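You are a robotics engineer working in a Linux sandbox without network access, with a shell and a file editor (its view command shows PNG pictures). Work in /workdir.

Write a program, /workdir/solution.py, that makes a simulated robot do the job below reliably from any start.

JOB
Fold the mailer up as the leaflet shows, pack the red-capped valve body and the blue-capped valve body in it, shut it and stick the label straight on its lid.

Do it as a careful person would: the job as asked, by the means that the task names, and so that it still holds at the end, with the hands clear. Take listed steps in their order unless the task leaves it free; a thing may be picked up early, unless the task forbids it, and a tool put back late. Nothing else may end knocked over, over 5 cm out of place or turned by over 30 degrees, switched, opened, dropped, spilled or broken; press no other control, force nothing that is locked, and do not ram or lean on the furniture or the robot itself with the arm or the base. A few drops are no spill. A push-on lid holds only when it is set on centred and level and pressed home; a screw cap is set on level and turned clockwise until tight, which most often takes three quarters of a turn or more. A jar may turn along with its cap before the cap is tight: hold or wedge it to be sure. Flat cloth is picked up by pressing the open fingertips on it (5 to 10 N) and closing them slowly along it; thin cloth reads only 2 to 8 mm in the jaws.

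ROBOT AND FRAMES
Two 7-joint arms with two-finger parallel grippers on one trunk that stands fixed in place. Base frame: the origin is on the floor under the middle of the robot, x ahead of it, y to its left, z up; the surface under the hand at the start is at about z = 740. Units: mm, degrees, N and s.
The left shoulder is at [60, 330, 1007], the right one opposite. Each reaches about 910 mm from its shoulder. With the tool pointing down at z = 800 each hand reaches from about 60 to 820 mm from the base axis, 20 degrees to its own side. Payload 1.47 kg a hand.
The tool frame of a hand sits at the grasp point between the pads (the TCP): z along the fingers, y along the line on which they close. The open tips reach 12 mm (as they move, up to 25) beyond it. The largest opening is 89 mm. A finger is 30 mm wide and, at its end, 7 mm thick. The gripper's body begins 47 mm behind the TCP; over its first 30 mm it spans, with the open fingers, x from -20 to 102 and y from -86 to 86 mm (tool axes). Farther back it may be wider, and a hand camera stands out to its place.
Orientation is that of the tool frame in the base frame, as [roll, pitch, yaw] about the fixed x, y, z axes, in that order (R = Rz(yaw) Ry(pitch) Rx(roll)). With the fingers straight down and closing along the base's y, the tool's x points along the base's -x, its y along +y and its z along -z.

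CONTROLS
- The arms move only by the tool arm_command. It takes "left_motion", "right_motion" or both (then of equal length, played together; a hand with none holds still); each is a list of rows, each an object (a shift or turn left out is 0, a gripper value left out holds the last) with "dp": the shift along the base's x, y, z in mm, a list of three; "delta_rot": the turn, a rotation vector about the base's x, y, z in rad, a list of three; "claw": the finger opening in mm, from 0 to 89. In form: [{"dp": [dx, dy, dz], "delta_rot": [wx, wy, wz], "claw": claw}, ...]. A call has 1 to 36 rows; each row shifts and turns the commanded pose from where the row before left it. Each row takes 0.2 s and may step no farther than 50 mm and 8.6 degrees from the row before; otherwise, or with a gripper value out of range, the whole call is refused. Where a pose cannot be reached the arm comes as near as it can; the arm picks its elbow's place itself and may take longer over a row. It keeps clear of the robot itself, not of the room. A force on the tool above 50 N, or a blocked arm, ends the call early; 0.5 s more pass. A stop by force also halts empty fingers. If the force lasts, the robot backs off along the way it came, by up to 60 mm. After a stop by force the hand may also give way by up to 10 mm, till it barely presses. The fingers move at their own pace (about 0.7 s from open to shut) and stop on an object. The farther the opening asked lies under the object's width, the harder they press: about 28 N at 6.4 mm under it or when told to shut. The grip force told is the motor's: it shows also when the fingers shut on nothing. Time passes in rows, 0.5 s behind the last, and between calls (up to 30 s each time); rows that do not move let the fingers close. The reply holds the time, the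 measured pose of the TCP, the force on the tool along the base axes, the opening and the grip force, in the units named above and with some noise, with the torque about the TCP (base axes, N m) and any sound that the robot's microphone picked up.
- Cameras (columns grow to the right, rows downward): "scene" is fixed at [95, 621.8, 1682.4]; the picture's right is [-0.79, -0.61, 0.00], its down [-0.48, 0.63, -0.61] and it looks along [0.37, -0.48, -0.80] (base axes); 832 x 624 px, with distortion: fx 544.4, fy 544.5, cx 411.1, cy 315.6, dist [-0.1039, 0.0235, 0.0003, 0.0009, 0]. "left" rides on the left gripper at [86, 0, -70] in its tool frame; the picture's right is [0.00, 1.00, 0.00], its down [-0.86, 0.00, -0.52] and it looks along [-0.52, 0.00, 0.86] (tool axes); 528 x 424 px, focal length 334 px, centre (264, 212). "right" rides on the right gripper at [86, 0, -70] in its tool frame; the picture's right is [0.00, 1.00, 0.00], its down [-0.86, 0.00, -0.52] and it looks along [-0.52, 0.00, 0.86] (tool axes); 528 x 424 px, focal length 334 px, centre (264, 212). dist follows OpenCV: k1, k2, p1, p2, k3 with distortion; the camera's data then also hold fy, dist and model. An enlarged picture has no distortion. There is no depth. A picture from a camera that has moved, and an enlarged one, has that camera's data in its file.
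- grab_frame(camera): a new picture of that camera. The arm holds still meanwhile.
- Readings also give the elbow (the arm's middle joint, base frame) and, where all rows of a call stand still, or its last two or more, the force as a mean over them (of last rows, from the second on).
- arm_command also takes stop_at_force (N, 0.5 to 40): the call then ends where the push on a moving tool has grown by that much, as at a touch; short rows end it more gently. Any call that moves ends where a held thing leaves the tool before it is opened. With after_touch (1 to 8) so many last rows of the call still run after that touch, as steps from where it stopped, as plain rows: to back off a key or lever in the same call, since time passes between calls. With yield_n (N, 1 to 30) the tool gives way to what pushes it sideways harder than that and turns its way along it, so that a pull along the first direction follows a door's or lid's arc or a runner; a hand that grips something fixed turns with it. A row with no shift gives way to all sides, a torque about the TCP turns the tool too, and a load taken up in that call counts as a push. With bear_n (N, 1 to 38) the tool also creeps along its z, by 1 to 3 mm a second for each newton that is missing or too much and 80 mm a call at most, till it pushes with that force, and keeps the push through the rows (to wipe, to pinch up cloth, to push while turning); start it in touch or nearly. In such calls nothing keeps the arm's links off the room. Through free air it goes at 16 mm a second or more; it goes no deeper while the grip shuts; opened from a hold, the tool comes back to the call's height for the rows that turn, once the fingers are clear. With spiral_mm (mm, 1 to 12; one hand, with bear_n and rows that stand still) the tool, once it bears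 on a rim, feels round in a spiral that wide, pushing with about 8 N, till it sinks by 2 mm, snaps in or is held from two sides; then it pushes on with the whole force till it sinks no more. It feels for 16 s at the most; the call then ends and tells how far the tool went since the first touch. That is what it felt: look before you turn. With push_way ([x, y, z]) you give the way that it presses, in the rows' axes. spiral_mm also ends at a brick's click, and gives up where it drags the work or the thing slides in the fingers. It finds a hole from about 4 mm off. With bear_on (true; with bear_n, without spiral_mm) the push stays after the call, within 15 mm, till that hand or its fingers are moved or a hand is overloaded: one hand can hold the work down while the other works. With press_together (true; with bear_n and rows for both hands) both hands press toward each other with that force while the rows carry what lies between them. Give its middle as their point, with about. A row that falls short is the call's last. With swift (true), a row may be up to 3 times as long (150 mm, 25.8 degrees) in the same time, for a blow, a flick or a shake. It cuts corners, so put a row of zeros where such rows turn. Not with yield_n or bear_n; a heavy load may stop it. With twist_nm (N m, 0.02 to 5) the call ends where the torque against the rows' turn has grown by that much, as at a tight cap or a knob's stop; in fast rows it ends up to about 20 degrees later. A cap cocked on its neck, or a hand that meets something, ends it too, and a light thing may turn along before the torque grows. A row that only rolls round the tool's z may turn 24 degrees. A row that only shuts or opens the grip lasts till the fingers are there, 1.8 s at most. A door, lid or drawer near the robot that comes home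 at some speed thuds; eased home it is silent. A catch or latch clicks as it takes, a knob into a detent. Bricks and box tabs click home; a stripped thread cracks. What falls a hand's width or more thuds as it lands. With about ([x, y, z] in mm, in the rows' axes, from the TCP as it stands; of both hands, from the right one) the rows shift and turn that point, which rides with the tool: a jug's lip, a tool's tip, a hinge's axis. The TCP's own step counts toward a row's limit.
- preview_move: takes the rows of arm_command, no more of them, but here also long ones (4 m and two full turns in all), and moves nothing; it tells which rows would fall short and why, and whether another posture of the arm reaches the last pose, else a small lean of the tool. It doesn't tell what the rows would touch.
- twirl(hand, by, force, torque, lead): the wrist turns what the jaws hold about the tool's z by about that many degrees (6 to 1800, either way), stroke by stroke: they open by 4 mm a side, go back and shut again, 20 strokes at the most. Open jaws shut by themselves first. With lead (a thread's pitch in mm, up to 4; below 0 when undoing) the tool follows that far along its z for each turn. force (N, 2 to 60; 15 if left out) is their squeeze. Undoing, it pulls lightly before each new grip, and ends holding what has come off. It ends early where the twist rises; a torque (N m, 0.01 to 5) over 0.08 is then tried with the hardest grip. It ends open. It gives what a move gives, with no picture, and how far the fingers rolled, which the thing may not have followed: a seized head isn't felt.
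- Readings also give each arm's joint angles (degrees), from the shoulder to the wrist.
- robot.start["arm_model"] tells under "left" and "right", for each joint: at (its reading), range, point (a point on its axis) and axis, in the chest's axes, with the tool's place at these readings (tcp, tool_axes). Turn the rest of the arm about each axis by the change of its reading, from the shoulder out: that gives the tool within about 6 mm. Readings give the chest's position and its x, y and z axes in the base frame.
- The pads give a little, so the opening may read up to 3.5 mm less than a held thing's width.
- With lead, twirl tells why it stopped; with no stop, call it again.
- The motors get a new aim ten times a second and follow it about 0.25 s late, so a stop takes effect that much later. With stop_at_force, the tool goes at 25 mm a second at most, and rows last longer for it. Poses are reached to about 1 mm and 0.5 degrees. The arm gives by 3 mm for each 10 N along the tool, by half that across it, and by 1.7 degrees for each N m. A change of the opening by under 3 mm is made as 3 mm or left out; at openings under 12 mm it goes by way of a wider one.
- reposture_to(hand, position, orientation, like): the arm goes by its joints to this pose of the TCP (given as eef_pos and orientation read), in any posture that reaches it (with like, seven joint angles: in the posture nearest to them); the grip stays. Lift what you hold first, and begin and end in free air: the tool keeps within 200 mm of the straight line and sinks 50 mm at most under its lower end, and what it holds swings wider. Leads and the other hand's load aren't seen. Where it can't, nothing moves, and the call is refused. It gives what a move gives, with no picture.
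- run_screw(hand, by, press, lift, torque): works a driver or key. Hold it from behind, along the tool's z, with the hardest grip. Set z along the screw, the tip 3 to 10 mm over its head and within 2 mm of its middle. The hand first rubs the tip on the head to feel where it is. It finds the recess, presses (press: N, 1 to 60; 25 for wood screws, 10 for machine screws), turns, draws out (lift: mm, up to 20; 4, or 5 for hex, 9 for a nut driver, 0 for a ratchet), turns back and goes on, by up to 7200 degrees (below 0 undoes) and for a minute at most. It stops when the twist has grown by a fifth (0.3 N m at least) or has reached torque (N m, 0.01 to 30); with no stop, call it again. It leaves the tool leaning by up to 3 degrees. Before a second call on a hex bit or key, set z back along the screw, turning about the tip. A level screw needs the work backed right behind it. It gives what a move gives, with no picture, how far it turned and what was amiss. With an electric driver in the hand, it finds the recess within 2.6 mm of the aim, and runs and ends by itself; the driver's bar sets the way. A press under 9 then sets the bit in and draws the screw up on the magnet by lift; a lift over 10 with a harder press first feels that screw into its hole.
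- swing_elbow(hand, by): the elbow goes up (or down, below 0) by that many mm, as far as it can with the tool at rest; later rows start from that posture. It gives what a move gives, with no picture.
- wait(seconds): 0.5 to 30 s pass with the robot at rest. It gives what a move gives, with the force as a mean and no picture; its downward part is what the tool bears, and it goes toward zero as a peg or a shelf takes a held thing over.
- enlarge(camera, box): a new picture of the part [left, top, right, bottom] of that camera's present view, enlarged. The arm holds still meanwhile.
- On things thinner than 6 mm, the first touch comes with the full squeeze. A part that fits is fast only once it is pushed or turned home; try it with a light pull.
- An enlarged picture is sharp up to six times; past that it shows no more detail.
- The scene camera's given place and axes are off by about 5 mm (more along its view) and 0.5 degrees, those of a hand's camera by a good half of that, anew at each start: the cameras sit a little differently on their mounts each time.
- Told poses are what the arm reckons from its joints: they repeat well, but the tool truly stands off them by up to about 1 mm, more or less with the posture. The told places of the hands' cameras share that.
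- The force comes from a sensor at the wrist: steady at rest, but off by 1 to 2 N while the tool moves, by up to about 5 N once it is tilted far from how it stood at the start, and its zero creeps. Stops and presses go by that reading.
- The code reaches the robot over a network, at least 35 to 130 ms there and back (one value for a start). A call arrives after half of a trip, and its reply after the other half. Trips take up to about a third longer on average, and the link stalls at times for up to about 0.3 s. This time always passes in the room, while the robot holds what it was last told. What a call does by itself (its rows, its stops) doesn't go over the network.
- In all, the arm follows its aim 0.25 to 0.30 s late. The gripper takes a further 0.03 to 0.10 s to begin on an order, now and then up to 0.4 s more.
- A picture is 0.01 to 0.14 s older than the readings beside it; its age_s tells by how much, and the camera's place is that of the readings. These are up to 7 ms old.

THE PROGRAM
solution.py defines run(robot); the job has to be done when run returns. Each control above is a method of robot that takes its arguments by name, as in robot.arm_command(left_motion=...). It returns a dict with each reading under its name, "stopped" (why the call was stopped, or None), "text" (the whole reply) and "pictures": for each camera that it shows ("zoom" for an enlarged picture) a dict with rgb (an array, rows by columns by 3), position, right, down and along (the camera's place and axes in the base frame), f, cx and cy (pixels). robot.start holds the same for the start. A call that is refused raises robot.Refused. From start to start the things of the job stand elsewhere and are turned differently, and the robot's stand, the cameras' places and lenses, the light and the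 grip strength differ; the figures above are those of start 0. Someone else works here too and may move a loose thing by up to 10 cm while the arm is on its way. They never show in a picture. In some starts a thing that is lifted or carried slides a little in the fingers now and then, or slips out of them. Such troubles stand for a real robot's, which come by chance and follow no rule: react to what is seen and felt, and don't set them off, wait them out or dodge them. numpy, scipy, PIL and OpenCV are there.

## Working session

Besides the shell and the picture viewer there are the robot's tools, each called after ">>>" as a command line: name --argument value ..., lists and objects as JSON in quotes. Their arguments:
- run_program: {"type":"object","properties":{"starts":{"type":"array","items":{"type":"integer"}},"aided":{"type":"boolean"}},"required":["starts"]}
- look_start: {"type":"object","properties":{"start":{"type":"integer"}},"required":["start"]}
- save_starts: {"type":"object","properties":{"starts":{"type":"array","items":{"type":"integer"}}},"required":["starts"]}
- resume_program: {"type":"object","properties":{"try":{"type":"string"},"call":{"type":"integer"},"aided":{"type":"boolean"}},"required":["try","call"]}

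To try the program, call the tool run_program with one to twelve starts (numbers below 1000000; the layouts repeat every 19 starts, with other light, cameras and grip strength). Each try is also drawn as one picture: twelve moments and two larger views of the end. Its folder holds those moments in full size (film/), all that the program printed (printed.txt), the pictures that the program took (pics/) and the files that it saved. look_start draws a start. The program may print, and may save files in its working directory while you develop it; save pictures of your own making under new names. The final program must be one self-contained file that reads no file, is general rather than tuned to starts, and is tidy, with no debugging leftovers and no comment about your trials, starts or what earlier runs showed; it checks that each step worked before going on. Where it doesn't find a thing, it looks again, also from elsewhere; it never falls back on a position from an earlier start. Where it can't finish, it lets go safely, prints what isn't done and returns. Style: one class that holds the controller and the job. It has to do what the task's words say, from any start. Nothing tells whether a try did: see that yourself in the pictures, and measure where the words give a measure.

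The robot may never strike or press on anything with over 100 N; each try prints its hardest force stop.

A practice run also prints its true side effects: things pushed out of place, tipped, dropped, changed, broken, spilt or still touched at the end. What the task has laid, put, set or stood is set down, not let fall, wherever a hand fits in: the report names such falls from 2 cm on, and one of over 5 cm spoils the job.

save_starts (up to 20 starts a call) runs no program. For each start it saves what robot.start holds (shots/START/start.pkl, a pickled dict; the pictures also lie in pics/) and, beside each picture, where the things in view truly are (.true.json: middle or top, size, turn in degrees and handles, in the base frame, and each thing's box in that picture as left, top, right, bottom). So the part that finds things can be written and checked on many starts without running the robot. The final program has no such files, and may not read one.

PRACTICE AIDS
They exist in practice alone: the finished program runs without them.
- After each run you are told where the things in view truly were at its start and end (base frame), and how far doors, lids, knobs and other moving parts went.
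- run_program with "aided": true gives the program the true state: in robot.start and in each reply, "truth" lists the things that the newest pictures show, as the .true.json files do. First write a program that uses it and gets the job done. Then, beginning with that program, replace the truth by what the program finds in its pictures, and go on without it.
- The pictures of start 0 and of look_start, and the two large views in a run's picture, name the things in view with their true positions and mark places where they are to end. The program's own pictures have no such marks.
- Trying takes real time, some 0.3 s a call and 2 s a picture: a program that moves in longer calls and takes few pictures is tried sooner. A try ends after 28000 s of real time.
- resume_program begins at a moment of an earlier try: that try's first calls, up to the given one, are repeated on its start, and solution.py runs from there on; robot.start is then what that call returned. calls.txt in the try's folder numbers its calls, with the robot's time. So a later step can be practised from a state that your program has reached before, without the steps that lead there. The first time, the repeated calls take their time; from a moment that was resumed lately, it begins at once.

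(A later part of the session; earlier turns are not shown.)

```bash
cd /workdir; ls; ls dev; wc -l dev/*.py; cat dev/b; cat dev/head.py dev/vision.py
```

```text
__pycache__
dev
pics
runs
shots
solution.py
start0
arms.py
b
base.py
const.py
core.py
devtail.py
e1.py
e2.py
e3.py
e4.py
e5.py
e6.py
fold.py
fold_old.py
g
geo.py
head.py
ikx.py
label.py
lay.py
lid.py
lid_old.py
mk
mock.py
mont.py
p
pp
rec.py
scan.py
see.py
u.py
vision.py
vt.py
   206 dev/arms.py
    77 dev/base.py
     3 dev/const.py
   247 dev/core.py
    69 dev/devtail.py
    25 dev/e1.py
    14 dev/e2.py
     9 dev/e3.py
    32 dev/e4.py
     8 dev/e5.py
    17 dev/e6.py
   200 dev/fold.py
   231 dev/fold_old.py
    69 dev/geo.py
    52 dev/head.py
    16 dev/ikx.py
    39 dev/label.py
    26 dev/lay.py
   103 dev/lid.py
   151 dev/lid_old.py
    36 dev/mock.py
    11 dev/mont.py
    57 dev/rec.py
     9 dev/scan.py
   239 dev/see.py
    29 dev/u.py
   193 dev/vision.py
    13 dev/vt.py
  2181 total
#!/bin/bash
cd /workdir; dev/mk head.py vision.py arms.py see.py fold.py lid.py label.py devtail.py const.py $1; python3 -m pyflakes solution.py 2>/dev/null
import math
import re

import cv2
import numpy as np
from scipy.ndimage import map_coordinates
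from scipy.spatial.transform import Rotation

HANDS = ('left', 'right')
SIDE = {'left': -1, 'right': 1}
OTHER = {'left': 'right', 'right': 'left'}
OPEN = 89.0
TABLE = 740.0
STILL = (None, None, None)


def vec(*a):
    return np.array(a, float)


def unit(v):
    return np.asarray(v, float) / np.linalg.norm(v)


def sin(deg):
    return math.sin(math.radians(deg))


def cos(deg):
    return math.cos(math.radians(deg))


def turn(axis, deg):
    return Rotation.from_rotvec(unit(axis) * math.radians(deg)).as_matrix()


def frame(z, x):
    """Tool axes with the fingers along z and the camera on the side of x."""
    z = unit(z)
    x = unit(np.asarray(x, float) - z * np.dot(z, x))
    return np.column_stack([x, np.cross(z, x), z])


def reach(width):
    """How far the fingertips stand beyond the TCP at this opening."""
    return math.sqrt(55 ** 2 - (width / 2 - 9) ** 2) - 29.9


X, Y, Z = np.eye(3)
EYE, SIGHT = vec(86, 0, -70), vec(-sin(31.1), 0, cos(31.1))


# -------------------------------------------------------------------- shapes: lists of flat faces, z above the bench

def flat(corners, z=2.5):
    return np.array([(u, v, z) for u, v in corners], float)


def oblong(u0, u1, v0, v1, z=2.5):
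    return flat([(u0, v0), (u1, v0), (u1, v1), (u0, v1)], z)


def upright(a, b, top):
    return vec((*a, 0), (*b, 0), (*b, top), (*a, top))


def disc(radius, z):
    return flat([(radius * cos(a), radius * sin(a)) for a in range(0, 360, 20)], z)


def mirrored(*faces):
    return [face * vec(s, 1, 1) for face in faces for s in (-1, 1)]


FLAP = flat([(108, -47.5), (183.5, -47.5), (190, -43.5), (262, -40.5), (262, 40.5), (190, 43.5), (183.5, 47.5), (108, 47.5)])
EAR = flat([(104, 49.7), (146.2, 49.7), (146.2, 103.7), (121, 118.7), (104, 118.7)])
WING = flat([(96, 122.5), (112, 126), (129, 134), (146, 146), (162, 161), (162, 173), (153, 182), (96, 202)])
COVER = flat([(-96.5, 121), (96.5, 121), (96.5, 209.5), (91.5, 209.5), (91.5, 258), (85, 272), (71, 277),
              (-71, 277), (-85, 272), (-91.5, 258), (-91.5, 209.5), (-96.5, 209.5)])
REAR = [oblong(-108, 108, -46.6, 46.6), oblong(-104.7, 104.7, 46, 121.4), COVER, *mirrored(FLAP, EAR, WING)]
FLAPS = [REAR[0], *mirrored(FLAP)]
BLANK = REAR + [oblong(-104.7, 104.7, -120.7, -46), *mirrored(EAR * vec(1, -1, 1))]
FRONT = upright((-105, -48), (105, -48), 74)
ROLLED = [upright((109.6, -47.5), (109.6, 47.5), 76), oblong(99.5, 109.6, -44, 44, 77)]
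TRAY = [REAR[0], FRONT, *mirrored(*ROLLED)]
BOX = TRAY + [oblong(-104.7, 104.7, -44, 48, 77), upright((-105, 48), (105, 48), 77)]
VALVE = [disc(15, 54), disc(15, 44), oblong(-12, 12, -39, -27, 15), *mirrored(oblong(27, 39, -12, 12, 15))]
LABEL = [oblong(-50, 50, -35, 35, 75)]
FEEDER = [oblong(-60, 60, -35, 107, 75)]
LEAFLET = [vec((-210, 0, 0), (210, 0, 0), (210, 96, 265), (-210, 96, 265))]

# Each thing's tint, shape, search step, and the lowest and highest pose at which it is sought.
THINGS = {'mailer': ('card', BLANK, 20, (200, -350, -180), (800, 350, 180)),
          'red valve': ('red', VALVE, 6, (180, -100, -180), (850, 650, 180)),
          'blue valve': ('blue', VALVE, 6, (180, -100, -180), (850, 650, 180)),
          'label': ('paper', LABEL, 8, (200, -650, -180), (850, -50, 0)),
          'leaflet': ('paper', LEAFLET, 16, (500, 200, -125), (1000, 600, -55))}

# For each stage: the room that card and hands take, the points that the bench has to bear,
# and the ranges of x, y and yaw in which the arms can do it.
WING_ROOM = [flat([(0, -100), (205, -65), (310, 100), (310, 270), (0, 170)]), flat([(0, 110), (-205, -30), (-205, -65), (0, -100)])]
FLOOR = flat([(-108, -40), (108, -40)])
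STAGES = {
    'front wall': (BLANK + [oblong(-110, 65, -260, 25)], flat([(-32, -152)]),
                   [((360, 600), (-150, 0), (-120, -103)), ((440, 520), (0, 60), (-120, -103)), ((360, 440), (-30, 70), (-100, -91))]),
    'back wall': (BLANK + [flat([(-90, -120), (-215, 225), (-170, 245), (50, 300), (165, 300), (165, 235)])], FLOOR + 55 * Y,
                  [((390, 430), (-80, 100), (-95, -87)), ((345, 385), (0, 200), (-110, -100)),
                   ((340, 420), (-160, -110), (-90, -80)), ((430, 450), (-60, 0), (-89, -85))]),
    'sides': (mirrored(flat([(0, -110), (300, -105), (300, 80), (190, 125), (0, 150)])), FLOOR,
              [((430, 560), (-150, 180), (-96, -84))]),
    'tuck': ([flat([(205, -65), (205, -30), (90, 160), (-250, 185), (-315, -35), (0, -115)])], FLOOR,
             [((400, 490), (-50, 160), (-92, -86)), ((440, 570), (60, 160), (-82, -74))]),
    'left wing': ([face * vec(-1, 1, 1) for face in WING_ROOM] + [flat([(0, 0), (-490, -20), (-490, 290), (-170, 250)])], FLOOR,
                  [((380, 490), (-100, 100), (-79, -72)), ((360, 400), (-160, 40), (-88, -80)), ((470, 560), (-40, 160), (-68, -60))]),
    'right wing': (WING_ROOM, FLOOR,
                   [((380, 490), (-100, 100), (-108, -101)), ((360, 400), (-40, 160), (-100, -92)), ((470, 560), (-160, 40), (-120, -112))]),
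    'label': ([flat([(-110, -50), (170, -170), (260, -130), (230, -40), (110, 50), (-110, 50)])], FLOOR,
              [((460, 540), (-60, 120), (-88, -80))])}


# -------------------------------------------------------------------- pictures

def posed(points, poses):
    """Points of a shape in the base frame, for one pose (x, y, yaw) or an array of them."""
    x, y, yaw = np.moveaxis(np.asarray(poses, float)[..., None], -2, 0)
    c, s = np.cos(np.radians(yaw)), np.sin(np.radians(yaw))
    u, v, z = points.T
    return np.stack([x + c * u - s * v, y + s * u + c * v, TABLE + z + 0 * x], -1)


def project(view, points, change=0):
    """Pixels of base-frame points, allowing for the camera's offset on its mount (mm, degrees)."""
    error = view['error'] + change
    d = ((points - view['position']) @ view['axes'] - error[:3]) @ Rotation.from_rotvec(np.radians(error[3:])).as_matrix()
    return view['f'] * d[..., :2] / np.maximum(d[..., 2:], 1) + view['centre']


def sample(image, pixels):
    """The image's values at an array of pixels, and nan outside it."""
    values = map_coordinates(image, [pixels[..., 1].ravel(), pixels[..., 0].ravel()], order=1, cval=np.nan)
    return values.reshape(pixels.shape[:-1])


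def outline(shape, spacing):
    """Points along the faces' edges, with the way along each edge and the way out of its face."""
    points, along, out = [], [], []
    for face in shape:
        ends = np.roll(face, -1, 0)
        normal = unit(np.cross(face, ends).sum(0))
        for a, b in zip(face, ends):
            n = max(1, round(np.linalg.norm(b - a) / spacing))
            points += [a + (b - a) * (k + .5) / n for k in range(n)]
            along += [unit(b - a)] * n
            out += [np.cross(unit(b - a), normal)] * n
    return np.array(points), np.array(along), np.array(out)


def tints(rgb, bench):
    """How much each pixel looks like card, paper or a coloured cap, from 0 to 1."""
    light = np.log(cv2.GaussianBlur(rgb.astype('f4'), (0, 0), .7) + 8) - bench
    r, g, b = np.moveaxis(light, 2, 0)
    pale = cv2.morphologyEx(light.min(2), cv2.MORPH_CLOSE, np.ones((5, 5)))
    return {name: np.clip(.5 + level / ramp, 0, 1) for name, level, ramp in (
        ('card', np.minimum(r - b - .28, .6 - r + g), .2), ('red', r - g - .5, .2), ('blue', b - r - .45, .2),
        ('paper', pale - np.median(pale) - .33, .2))}


def search(views, tint, shape, step, low, high):
    """The pose (x, y, yaw) between low and high at which the shape's outline best parts the tint from the rest."""
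    def seen(points):
        return sum(np.nan_to_num(sample(v[tint], project(v, points)), nan=.5) - .5 for v in views)

    span = max(np.abs(face[:, :2]).max() for face in shape)
    steps = vec(step, step, math.degrees(step / span) * 1.5)
    poses = lattice(zip(low, high), steps)
    poses = poses[seen(posed(np.array([face.mean(0) for face in shape]), poses)).mean(1) > 0]
    if not len(poses):
        return None
    points, _, out = outline(shape, span / 4)
    around = lattice([(-1, 1)] * 3, [.5] * 3)
    for k in 1, .5, .25:
        scores = [(seen(posed(points - k * step * out, part)) - seen(posed(points + k * step * out, part))).sum(1)
                  for part in np.array_split(poses, len(poses) // 2000 + 1)]
        best = poses[np.concatenate(scores).argmax()]
        poses = best + around * steps * k
    return best


def edges(view, tint, shape, pose, within, error):
    """The silhouette's points in the picture, their normals there, and the tint's edge beside each (nan if none)."""
    points, along, out = outline(shape, 5)
    at, ahead, beyond = (project(view, posed(p, pose), error) for p in (points, points + along, points + out))
    normals = (ahead - at) @ vec((0, 1), (-1, 0))
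    normals *= (np.sign(((beyond - at) * normals).sum(1)) / np.linalg.norm(normals, axis=1))[:, None]
    covered = np.zeros(view[tint].shape, 'f4')
    for face in shape:
        cv2.fillPoly(covered, [np.rint(16 * project(view, posed(face, pose), error)).astype('i4')], 1, shift=4)
    free = np.max([sample(covered, at + k * normals) for k in (2, within + 1)], 0) < .5
    points, at, normals = points[free], at[free], normals[free]
    offsets = np.arange(-within, within + .1, .5)
    across = sample(view[tint], at[:, None] + offsets[:, None] * normals[:, None])
    crisp = (across[:, 0] > .7) & (across[:, -1] < .3)
    return points, normals, at + normals * np.where(crisp, across.mean(1) * (2 * within + .5) - within - .25, np.nan)[:, None]


def fit(views, tint, shape, pose, doubt=(50, 50, 20), calibrate=False):
    """Settle a shape on the tint's edges. Gives its pose, the share of its silhouette that matches, the camera's error."""
    state = start = np.r_[pose, np.zeros(7)]
    doubts = np.r_[doubt, .5, np.maximum(1e-3, calibrate * vec(3, 3, 5, .3, .3, 0))]

    def misses(s):
        return s[3] + np.concatenate([((project(v, posed(p, s[:3]), s[4:]) - edge) * n).sum(1)
                                      for v, (p, n, edge) in zip(views, found)])

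    for within in 9, 9, 6, 4, 3, 3:
        found = [edges(v, tint, shape, state[:3], within, state[4:]) for v in views]
        for _ in range(2):
            miss = misses(state)
            slopes = np.nan_to_num([(misses(state + d) - miss) * 100 for d in np.eye(10) / 100])
            weights = np.nan_to_num(.2 / (1 + (3 * miss / within) ** 2))
            state = state - np.linalg.solve(slopes * weights @ slopes.T + np.diag(doubts ** -2.),
                                            slopes * weights @ np.nan_to_num(miss) + (state - start) / doubts ** 2)
    return state[:3], (np.abs(misses(state)) < 2).sum() / max(len(miss), 12), state[4:]


def clearance(shape, poses, points):
    """How far each base-frame point lies outside the shape's plan, for each of its poses."""
    plan = np.zeros((300, 300), 'u1')
    for face in shape:
        cv2.fillPoly(plan, [np.rint(face[:, :2] / 5 + 150).astype('i4')], 1)
    room = 5 * (cv2.distanceTransform(1 - plan, cv2.DIST_L2, 5) - cv2.distanceTransform(plan, cv2.DIST_L2, 5))
    poses = np.reshape(poses, (-1, 1, 3))
    local = ((points[:, :2] - poses[..., :2]) @ (1, 1j)) * np.exp(-1j * np.radians(poses[..., 2]))
    return np.nan_to_num(sample(room, np.stack([local.real, local.imag], -1) / 5 + 150), nan=300)


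def lattice(ranges, steps):
    """Evenly spaced poses or places within the ranges."""
    lines = [np.linspace(a, b, math.ceil((b - a) / step) + 1) for (a, b), step in zip(ranges, steps)]
    return np.stack(np.meshgrid(*lines), -1).reshape(-1, len(lines))


def wrap(angle, middle=0, period=360):
    return (angle - middle + period / 2) % period - period / 2 + middle
```

```bash
cd /workdir; cat dev/arms.py dev/see.py
```

```text
class Trouble(Exception):
    pass


class Packer:
    def __init__(self, robot):
        self.robot = robot
        self.now = robot.start
        self.model = MODEL(robot)
        self.aim = {h: self.relaxed(h) for h in HANDS}
        self.at = {}
        self.lay(vec(0, 0, 0))
        self.mount = {h: np.zeros(6) for h in HANDS}
        self.bench = {}
        self.heard = ''
        self.depth = dict.fromkeys(HANDS, 44.0)

    # ---------------------------------------------------------------- arms

    def pose(self, hand):
        return (vec(*self.now[hand + '_eef_pos']),
                Rotation.from_euler('xyz', self.now[hand + '_orientation'], degrees=True).as_matrix())

    def force(self, hand):
        return vec(*self.now[hand + '_wrist_force'])

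    def relaxed(self, hand):
        """The commanded pose, reckoned from the measured one and the arm's give."""
        p, r = self.pose(hand)
        f = r.T @ self.force(hand)
        if np.linalg.norm(f) < 2:
            return p, r
        give = Rotation.from_rotvec(-math.radians(1.7) * vec(*self.now[hand + '_moment']))
        return p - r @ (f * vec(.15, .15, .3)), give.as_matrix() @ r

    def move(self, paths, step=45, swing=8, carry=False, **options):
        """Play lists of (position, axes, opening) waypoints; None keeps a value. Tells whether it went unstopped."""
        paths = {h: p if isinstance(p, list) else [p] for h, p in paths.items()}
        knots = {h: [(*self.aim[h], None)] for h in paths}
        for i in range(max(map(len, paths.values()))):
            legs = {}
            for h, path in paths.items():
                (p0, r0, _), (p, r, width) = knots[h][-1], path[min(i, len(path) - 1)]
                legs[h] = (p0, r0, np.zeros(3) if p is None else p - p0,
                           np.zeros(3) if r is None else Rotation.from_matrix(r @ r0.T).as_rotvec(), width)
            n = max(1, *(math.ceil(max(np.linalg.norm(d) / step, np.degrees(np.linalg.norm(w)) / swing) - 1e-6)
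                         for _, _, d, w, _ in legs.values()))
            for h, (p0, r0, d, w, width) in legs.items():
                knots[h] += [(p0 + d * k, Rotation.from_rotvec(w * k).as_matrix() @ r0, width)
                             for k in np.arange(1, n + 1) / n]
        rows = {h: [self.row(a, b) for a, b in zip(k, k[1:])] for h, k in knots.items()}
        first, count = 0, max(map(len, rows.values()))
        while first < count:
            self.now = self.robot.arm_command(**{h + '_motion': rows[h][first:first + 36] for h in rows}, **options)
            self.heard += self.now['text']
            self.note()
            if not self.now['stopped']:
                first += 36
                continue
            for h in paths:
                self.aim[h] = self.relaxed(h)
            freed = re.search(r'row (\d+).*left the tool', self.now['text'])
            if carry or not freed:
                return False
            rest = {h: k[min(first + int(freed[1]), count):] for h, k in knots.items()}
            return self.move(rest, step + 1, swing + .1, **options)
        for h in paths:
            got, goal = self.relaxed(h), knots[h][-1][:2]
            there = (np.linalg.norm(got[0] - goal[0]) < 5 and
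                     Rotation.from_matrix(got[1] @ goal[1].T).magnitude() < 0.06)
            self.aim[h] = goal if there and 'bear_n' not in options else got
            if 'bear_n' not in options and np.linalg.norm(got[0] - goal[0]) > 12:
                self.log('SHORT', h, got[0] - goal[0], self.now[h + '_joint angles'])
        return True

    @staticmethod
    def row(a, b):
        row = {'dp': (b[0] - a[0]).tolist(), 'delta_rot': Rotation.from_matrix(b[1] @ a[1].T).as_rotvec().tolist()}
        return row if b[2] is None else dict(row, claw=float(b[2]))

    def wait(self, seconds):
        self.now = self.robot.wait(seconds=seconds)

    def kinematics(self, hand, q):
        """Tool position, tool axes, Jacobian and joint places at the joint angles q."""
        m = self.model[hand]
        r, t, points, axes = np.eye(3), vec(*self.now['chest position']), [], []
        steps = Rotation.from_rotvec(np.array(m['axis']) * np.radians(q - m['at'])[:, None]).as_matrix()
        for point, axis, step in zip(np.array(m['point']), m['axis'], steps):
            points.append(r @ point + t)
            axes.append(r @ axis)
            t = t + r @ (point - step @ point)
            r = r @ step
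        p, points, axes = r @ m['tcp'] + t, np.array(points), np.array(axes)
        return p, r @ np.array(m['tool_axes']).T, np.vstack([np.cross(axes, p - points).T / 300, axes.T]), points

    def solve(self, hand, q, p, r, rounds=40, relax=0.15):
        """Joint angles near q that reach a pose, and the error left in mm."""
        low, high = np.array(self.model[hand]['range']).T
        for i in range(rounds):
            at, axes, jac, _ = self.kinematics(hand, q)
            err = np.r_[(p - at) / 300, Rotation.from_matrix(r @ axes.T).as_rotvec()]
            inverse = jac.T @ np.linalg.inv(jac @ jac.T + 2e-3 * np.eye(6))
            pull = -relax * (i < rounds - 5) * (q * vec(0, 0, 1, 0, .3, 0, 0) + 60 * ((2 * q - low - high) / (high - low)) ** 9)
            dq = np.degrees(inverse @ err) + pull - inverse @ jac @ pull
            q = np.clip(q + dq / max(1, np.abs(dq).max() / 25), low, high)
        return q, 300 * np.linalg.norm(err)

    def posture(self, hand, poses):
        """The posture at the first pose from which the arm follows the others most freely."""
        low, high = np.array(self.model[hand]['range']).T
        now, best = vec(*self.now[hand + '_joint angles']), (-np.inf, None)
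        for seed in [now] + [vec(30, 20, 0, 110, bend, 60, roll) for bend in (-60, 60) for roll in (-130, 0, 130)]:
            q, path, miss = seed, [], 0
            for pose in poses:
                q, err = self.solve(hand, q, *pose[:2], rounds=12 if path else 30)
                path.append(q)
                miss = max(miss, err)
            room = min(25, np.minimum(path - low, high - path).min())
            elbow = min(self.kinematics(hand, q)[3][3, 2] for q in path)
            score = room - 3 * miss - max(0, TABLE + 400 - elbow) / 3 - np.abs(path[0] - now).max() / 60 - 15 * (path[0][5] < 0)
            best = max(best, (score, path), key=lambda b: b[0])
        return best

    def gap(self, angles):
        """The least distance between the two arms' links at these joint angles."""
        links = []
        for hand, q in angles.items():
            p, r, _, joints = self.kinematics(hand, q)
            knots = [joints[0], joints[3], joints[5], p - 247 * r[:, 2], p - 150 * r[:, 2]]
            links.append(np.vstack([np.linspace(a, b, 8) for a, b in zip(knots, knots[1:])]))
        return np.linalg.norm(links[0][:, None] - links[1], axis=2).min()

    def ease(self, plans):
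        """How freely both arms can follow their lists of poses side by side."""
        (a, first), (b, second) = (self.posture(h, plans[h]) for h in HANDS)
        gap = min(self.gap({'left': p, 'right': q}) for p in first[1:] for q in second[1:])
        self.log('ease', round(a), round(b), round(gap))
        return min(a, b, (gap - 140) / 2)

    def travel(self, hand, poses, height=320):
        """Go through free air to the first pose, in a posture that suits the ones after it."""
        p, r, width = poses[0]
        over = vec(*p[:2], max(p[2], TABLE + height))
        stretch = over - 247 * r[:, 2] - vec(60, -330 * SIDE[hand], 1007)
        over[:2] -= unit(stretch[:2]) * 1.2 * max(0, np.linalg.norm(stretch) - 660)
        score, (q, *_) = self.posture(hand, [(over, r)] + poses)
        if score < 5: self.log('travel', hand, round(score), q)
        if self.aim[hand][0][2] < TABLE + height - 5:
            self.move({hand: self.lifted(hand, height)})
        higher = self.lifted(hand, height + 70)
        for stage in (None, (*higher[:2], None), (over + 70 * Z, r, q),
                      (vec(430, -260 * SIDE[hand], higher[0][2]), frame(-Z, X), vec(25, 0, 0, 120, 0, 60, 25))):
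            if stage:
                self.swing(hand, *stage)
            if self.swing(hand, over, r, q):
                return self.move({hand: poses[0]})
        raise Trouble('the %s arm finds no way' % hand)

    def swing(self, hand, p, r, q):
        """Go by the joints to a pose; tells whether the robot found a way."""
        try:
            self.now = self.robot.reposture_to(
                hand=hand, position=p.tolist(), like=self.now[hand + '_joint angles'] if q is None else q.tolist(),
                orientation=Rotation.from_matrix(r).as_euler('xyz', degrees=True).tolist())
        except self.robot.Refused as refusal:
            self.log('REFUSED', hand, refusal)
            return False
        self.note()
        self.aim[hand] = self.relaxed(hand) if self.now['stopped'] else (p, r)
        return not self.now['stopped']

    # ---------------------------------------------------------------- the mailer's frame

    def lay(self, pose):
        """Take a pose (x, y, yaw) as the mailer's."""
        self.at['mailer'] = vec(*pose[:2], wrap(pose[2], -90))
        self.origin, self.axes = vec(*pose[:2], TABLE), turn(Z, pose[2])

    def place(self, u, v, z):
        return self.origin + self.axes @ vec(u, v, z)

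    def local(self, p):
        return self.axes.T @ (p - self.origin)

    def tool(self, point, along, camera, width=0.0, pad=0):
        """The waypoint that puts the fingertips' middle, or one pad's end, at a point of the mailer's frame."""
        r = self.axes @ frame(along, camera)
        return self.place(*point) - r @ vec(0, pad * width / 2, reach(width) - 1.5 * abs(pad)), r, width

    @staticmethod
    def shifted(waypoint, by):
        return waypoint[0] + by, *waypoint[1:]

    def lifted(self, hand, height, width=None):
        p, r = self.aim[hand]
        return vec(p[0], p[1], max(p[2], TABLE + height)), r, width

    def withdraw(self, *hands):
        """Raise these hands and take them out to their own sides."""
        paths = {}
        for h in hands:
            p, r, _ = up = self.lifted(h, 320)
            paths[h] = [up, (vec(np.clip(p[0], 400, 450), -SIDE[h] * max(300, -SIDE[h] * p[1]), p[2]), None, None)]
        self.move(paths)

    # ---------------------------------------------------------------- looking

    def view(self, hand):
        picture = self.robot.grab_frame(camera=hand)['pictures'][hand]
        if hand not in self.bench:
            light = np.log(picture['rgb'].reshape(-1, 3)[::7] + np.float32(8))
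            light = light[light.mean(1) > np.percentile(light.mean(1), 25)]
            warmth = light[:, 0] - light[:, 2]
            self.bench[hand] = np.median(light[warmth <= np.median(warmth)], 0)
        view = dict(tints(picture['rgb'], self.bench[hand]), rgb=picture['rgb'], error=self.mount[hand],
                    position=vec(*picture['position']), f=picture['f'], centre=vec(picture['cx'], picture['cy']),
                    axes=np.column_stack([picture[k] for k in ('right', 'down', 'along')]))
        self.keep(hand, view)
        return view

    def look(self, hand, target, distance, azimuth, lean):
        """A view of a point, with the camera on the hand's side given by azimuth (positive is outward)."""
        out = turn(Z, -SIDE[hand] * azimuth) @ X
        r = frame(out * sin(lean) - Z * cos(lean), out)
        self.travel(hand, [(target - r @ (EYE + distance * SIGHT), r, OPEN)])
        return self.view(hand)

    def spot(self, name, views, near=None):
        """Note where the views show a thing, anywhere or near a pose; tells whether they do."""
        tint, shape, step, low, high = THINGS[name]
        if near is not None:
            low, high = np.r_[near[:2] - 130, low[2]], np.r_[near[:2] + 130, high[2]]
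        pose = search(views, tint, shape, step, low, high)
        if pose is None:
            return False
        pose, share, _ = fit(views, tint, shape, pose)
        self.log('spot', name, pose, round(share, 2), self.true(name))
        if share > .45:
            self.at[name] = pose
        return share > .45

    def find(self, hand, name, views=()):
        """Locate a thing in these views, or else from one place after another."""
        last = [self.at[name][:2]] if name in self.at else []
        spots = last + [(x, -SIDE[hand] * y) for x, y in ((520, 150), (380, 400), (640, 400), (380, 0), (640, 0))]
        if views and self.spot(name, views):
            return
        for (x, y), azimuth in zip(spots, (-80, 0) * 3):
            if self.spot(name, [self.look(hand, vec(x, y, TABLE), 480, azimuth, 35)]):
                return
        raise Trouble('the %s is not to be seen' % name)

    def survey(self):
        """Find everything on the bench and calibrate both cameras on the flat mailer."""
        views = {h: [self.look(h, vec(480, -330 * SIDE[h], TABLE), 540, 90, 25)] for h in HANDS}
        self.find('right', 'mailer', views['left'] + views['right'])
        for hand in HANDS:
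            self.calibrate(hand)
            views[hand].append(self.look(hand, vec(620, -330 * SIDE[hand], TABLE), 560, -20, 45))
        self.find('right', 'label', views['right'])
        for name in 'red valve', 'blue valve':
            self.find('left', name, views['left'])
        self.spot('leaflet', views['left'])
        self.edge = self.bench_edge(views['left'][0], views['right'][0])

    def calibrate(self, hand):
        for attempt in range(3):
            self.lay(self.at['mailer'])
            views = [self.look(hand, self.place(0, 50, 0), 400, *stance) for stance in ((90, 10), (-90, 35))]
            pose, share, error = fit(views, 'card', BLANK, self.at['mailer'], calibrate=True)
            self.log('calibrate', hand, pose, round(share, 2), error, self.true('mailer'))
            if share > .65:
                self.mount[hand] += error
                return self.lay(pose)
            self.find(hand, 'mailer', views[1:])
        raise Trouble('the flat mailer is not seen clearly')

    def bench_edge(self, *views):
        """The x of the bench's front edge, where the colour changes all along a line."""
        xs, ys = np.arange(205, 540, 2), np.arange(100, 560, 6)
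        steps = []
        for view, hand in zip(views, HANDS):
            pixels = project(view, np.stack(np.broadcast_arrays(xs[:, None], -SIDE[hand] * ys, TABLE), -1))
            light = np.stack([sample(np.log(c + 8.), pixels) for c in np.moveaxis(view['rgb'], 2, 0)], -1)
            steps.append(np.nanmedian(light[5:] - light[:-5], 1) @ vec((.3, 2), (.3, 0), (.3, -2)))
        steps = np.linalg.norm(steps, axis=2).mean(0)
        self.log('edge', xs[steps.argmax()] + 5, steps.max().round(3), np.median(steps).round(3))
        return xs[steps.argmax()] + 5 if steps.max() > .06 else xs[0]

    def matches(self, view, shape, least, doubt=(50, 50, 20)):
        """Correct the mailer's pose by a view; tells whether the view shows this shape about there."""
        pose, share, _ = fit([view], 'card', shape, self.at['mailer'], doubt)
        self.log('match', pose, round(share, 2), 'was', self.at['mailer'], self.true('mailer'))
        if share > least:
            self.lay(pose)
        return share > least

    def locate(self, hand, shape, target=(0, 50, 0), distance=400, least=.5):
        """Look at the mailer, which should have this shape now, and note its pose."""
        for stance in (-90, 35), (-20, 31):
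            view = self.look(hand, self.place(*target), distance, *stance)
            if self.matches(view, shape, least):
                return view
            pose = search([view], 'card', shape, 10, self.at['mailer'] - (120, 120, 40), self.at['mailer'] + (120, 120, 40))
            if pose is not None and fit([view], 'card', shape, pose)[1] > least:
                self.lay(pose)
                self.matches(view, shape, least)
                return view
        raise Trouble('the mailer does not look as it should')

    # ---------------------------------------------------------------- making room

    def obstacles(self):
        """Points round the things that have to stay where they are."""
        return np.vstack([posed(outline(shape, 15)[0], self.at[name])
                          for name, shape in (('label', FEEDER), ('leaflet', LEAFLET)) if name in self.at])

    def best_place(self, stage, start):
        """A pose for the mailer that leaves room for a stage, as near to start as may be."""
        shape, borne, regions = STAGES[stage]
        poses = np.vstack([lattice(region, (12, 12, 3)) for region in regions])
        if any(all(a - 4 <= p <= b + 4 for p, (a, b) in zip(start, region)) for region in regions):
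            poses = np.vstack([poses, start])
        room = np.minimum(clearance(shape, poses, self.obstacles()).min(1), (posed(borne, poses)[..., 0].min(1) - self.edge) * 2 + 25)
        way = np.abs(poses - start) @ (1, 1, 4)
        best = np.argmax(np.minimum(room, 40) + np.minimum(room, 20) - way / 25 - 15 * (way > 0))
        self.log('place', stage, poses[best], 'room', room[best].round())
        return poses[best]

    def route(self, shape, start, goal):
        """Poses that take the mailer from start to goal past the obstacles."""
        vias = (start + goal) / 2 + lattice([(-120, 120), (-120, 120), (-.5, .5)], (30, 30, .25)) * (1, 1, goal[2] - start[2])
        ways = np.concatenate([np.linspace(start, vias, 9, axis=1)[:, 1:], np.linspace(vias, goal, 9, axis=1)[:, 1:]], 1)
        room = clearance(shape, ways, self.obstacles()).min(1).reshape(len(vias), -1)
        strain = np.maximum(0, 20 - room).sum(1) + np.maximum(0, self.edge + 5 - ways[..., 0]).sum(1)
        best = np.argmin(strain + np.abs(vias - (start + goal) / 2) @ (.1, .1, .2))
        self.log('route', vias[best], 'room', room[best].min().round())
        return ways[best]

    def lay_out(self):
        """Plan where the flat stages are done, move the valves out of their way and slide the mailer to the first."""
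        for attempt in range(6):
            pose, taken, self.planned = self.at['mailer'], [], {}
            for stage, shape in ('front wall', BLANK), ('back wall', BLANK), ('sides', FLAPS):
                goal = self.planned[stage] = self.best_place(stage, pose)
                taken += [(shape, self.route(shape, pose, goal)), (STAGES[stage][0], goal)]
                pose = goal

            def room(points):
                return np.min([clearance(shape, poses, points).min(0) for shape, poses in taken], 0)

            valves = ['red valve', 'blue valve']
            rooms = room(np.array([self.at[name] for name in valves]))
            self.log('valve room', rooms)
            if rooms.min() < 55:
                spots = lattice([(max(self.edge + 70, 300), 720), (100, 540)], (10, 10))
                self.park(valves.pop(rooms.argmin()), spots, room(spots), self.at[valves[0]])
            elif (self.planned['front wall'] != self.at['mailer']).any():
                self.drag('right', taken[0][1])
            else:
                return
        raise Trouble('there is no room to fold the mailer')

    def carried(self, waypoint, pose):
        """A waypoint on the mailer, when that has come to another pose."""
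        r = turn(Z, pose[2]) @ self.axes.T
        return vec(*pose[:2], TABLE) + r @ (waypoint[0] - self.origin), r @ waypoint[1], None

    def drag(self, hand, way):
        """Slide the flat mailer along under the fingertips."""
        camera = self.axes.T @ turn(Z, 30 + (way[0, 2] - way[-1, 2]) / 2) @ X
        hold = self.tool((0, 30, 12), -Z, camera, OPEN)
        self.travel(hand, [self.shifted(hold, 130 * Z), hold, self.carried(hold, way[7]), self.carried(hold, way[-1])])
        if self.matches(self.view(hand), BLANK, .4):
            self.move({hand: hold})
            self.move({hand: [STILL] * 5}, bear_n=12)
            self.move({hand: [self.carried(self.aim[hand], pose) for pose in way[[7, -1, -1, -1]]]}, step=12, swing=4, bear_n=12)
            self.lay(way[-1])
            self.move({hand: self.lifted(hand, 120)})
        self.locate(hand, BLANK)
        self.withdraw(hand)

    def slide(self, hand, stage, shape=TRAY):
        """Take the mailer, held by its front wall, to the place for a stage."""
        start = self.at['mailer']
        goal = self.planned[stage] if stage in self.planned else self.best_place(stage, start)
        if np.abs(goal - start).max() > 3:
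            if not self.move({hand: [self.carried(self.aim[hand], pose) for pose in self.route(shape, start, goal)[[7, -1]]]},
                             step=14, swing=4, carry=True):
                raise Trouble('the mailer does not slide')
            self.lay(goal)

    # ---------------------------------------------------------------- the valves

    def take_valve(self, name, azimuth):
        """Grip a valve by its top cap, with the camera at the azimuth that suits the valve's yaw."""
        def grip(height):
            x, y, yaw = self.at[name]
            return vec(x, y, TABLE + height + reach(30)), frame(-Z, turn(Z, azimuth(yaw)) @ X), 64

        for attempt in range(4):
            self.travel('left', [grip(170), grip(32)])
            for height in 170, 75, 75:
                self.move({'left': grip(height)}, step=30)
                aimed = self.at[name]
                if not self.spot(name, [self.view('left')], aimed):
                    self.find('left', name)
                    break
                if height < 100 and np.linalg.norm((self.at[name] - aimed)[:2]) < 8:
                    self.move({'left': [grip(32)] * 2}, step=18)
                    self.move({'left': (None, None, 0)})
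                    self.feel('left', name)
                    if 25 < self.now['left_width'] < 35:
                        return
                    self.move({'left': [grip(32)] * 3 + [grip(170)]})
                    break
        raise Trouble('the %s is not to be gripped' % name)

    def set_down(self, waypoint):
        """Lower the held valve until it stands and let go; tells whether it was still in the hand."""
        held = self.move({'left': self.shifted(waypoint, 8 * Z)}, step=25, carry=True) and self.now['left_width'] > 15
        if held:
            self.move({'left': self.shifted(waypoint, -4 * Z)}, step=2, stop_at_force=2, carry=True)
            self.feel('left', 'put')
        self.move({'left': [(None, None, 44)] * 2 + [self.lifted('left', 190)]}, step=30)
        return held

    def park(self, name, spots, room, other):
        """Set a valve down at the nearest of these spots that has room."""
        start = self.at[name][:2]
        passing = np.linalg.norm(np.linspace(start, spots, 12)[2:] - other[:2], axis=2).min(0)
        apart = np.linalg.norm(spots[:, None] - self.obstacles()[:, :2], axis=2).min(1)
        room = np.min([room - 75, passing - 90, apart - 90], 0)
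        spot = spots[np.argmax(np.minimum(room, 0) * 10 - np.linalg.norm(spots - start, axis=1))]
        self.log('park', name, spot)
        self.take_valve(name, lambda yaw: -100)
        p, r = self.aim['left']
        put = vec(*spot, p[2]), r, None
        if self.move({'left': [(p + 12 * Z, r, None), self.shifted(put, 12 * Z)]}, step=25, carry=True):
            self.at[name] = vec(*spot, self.at[name][2])
        self.set_down((vec(*self.aim['left'][0][:2], p[2]), r, None))
        self.find('left', name, [self.view('left')])
        self.withdraw('left')
```

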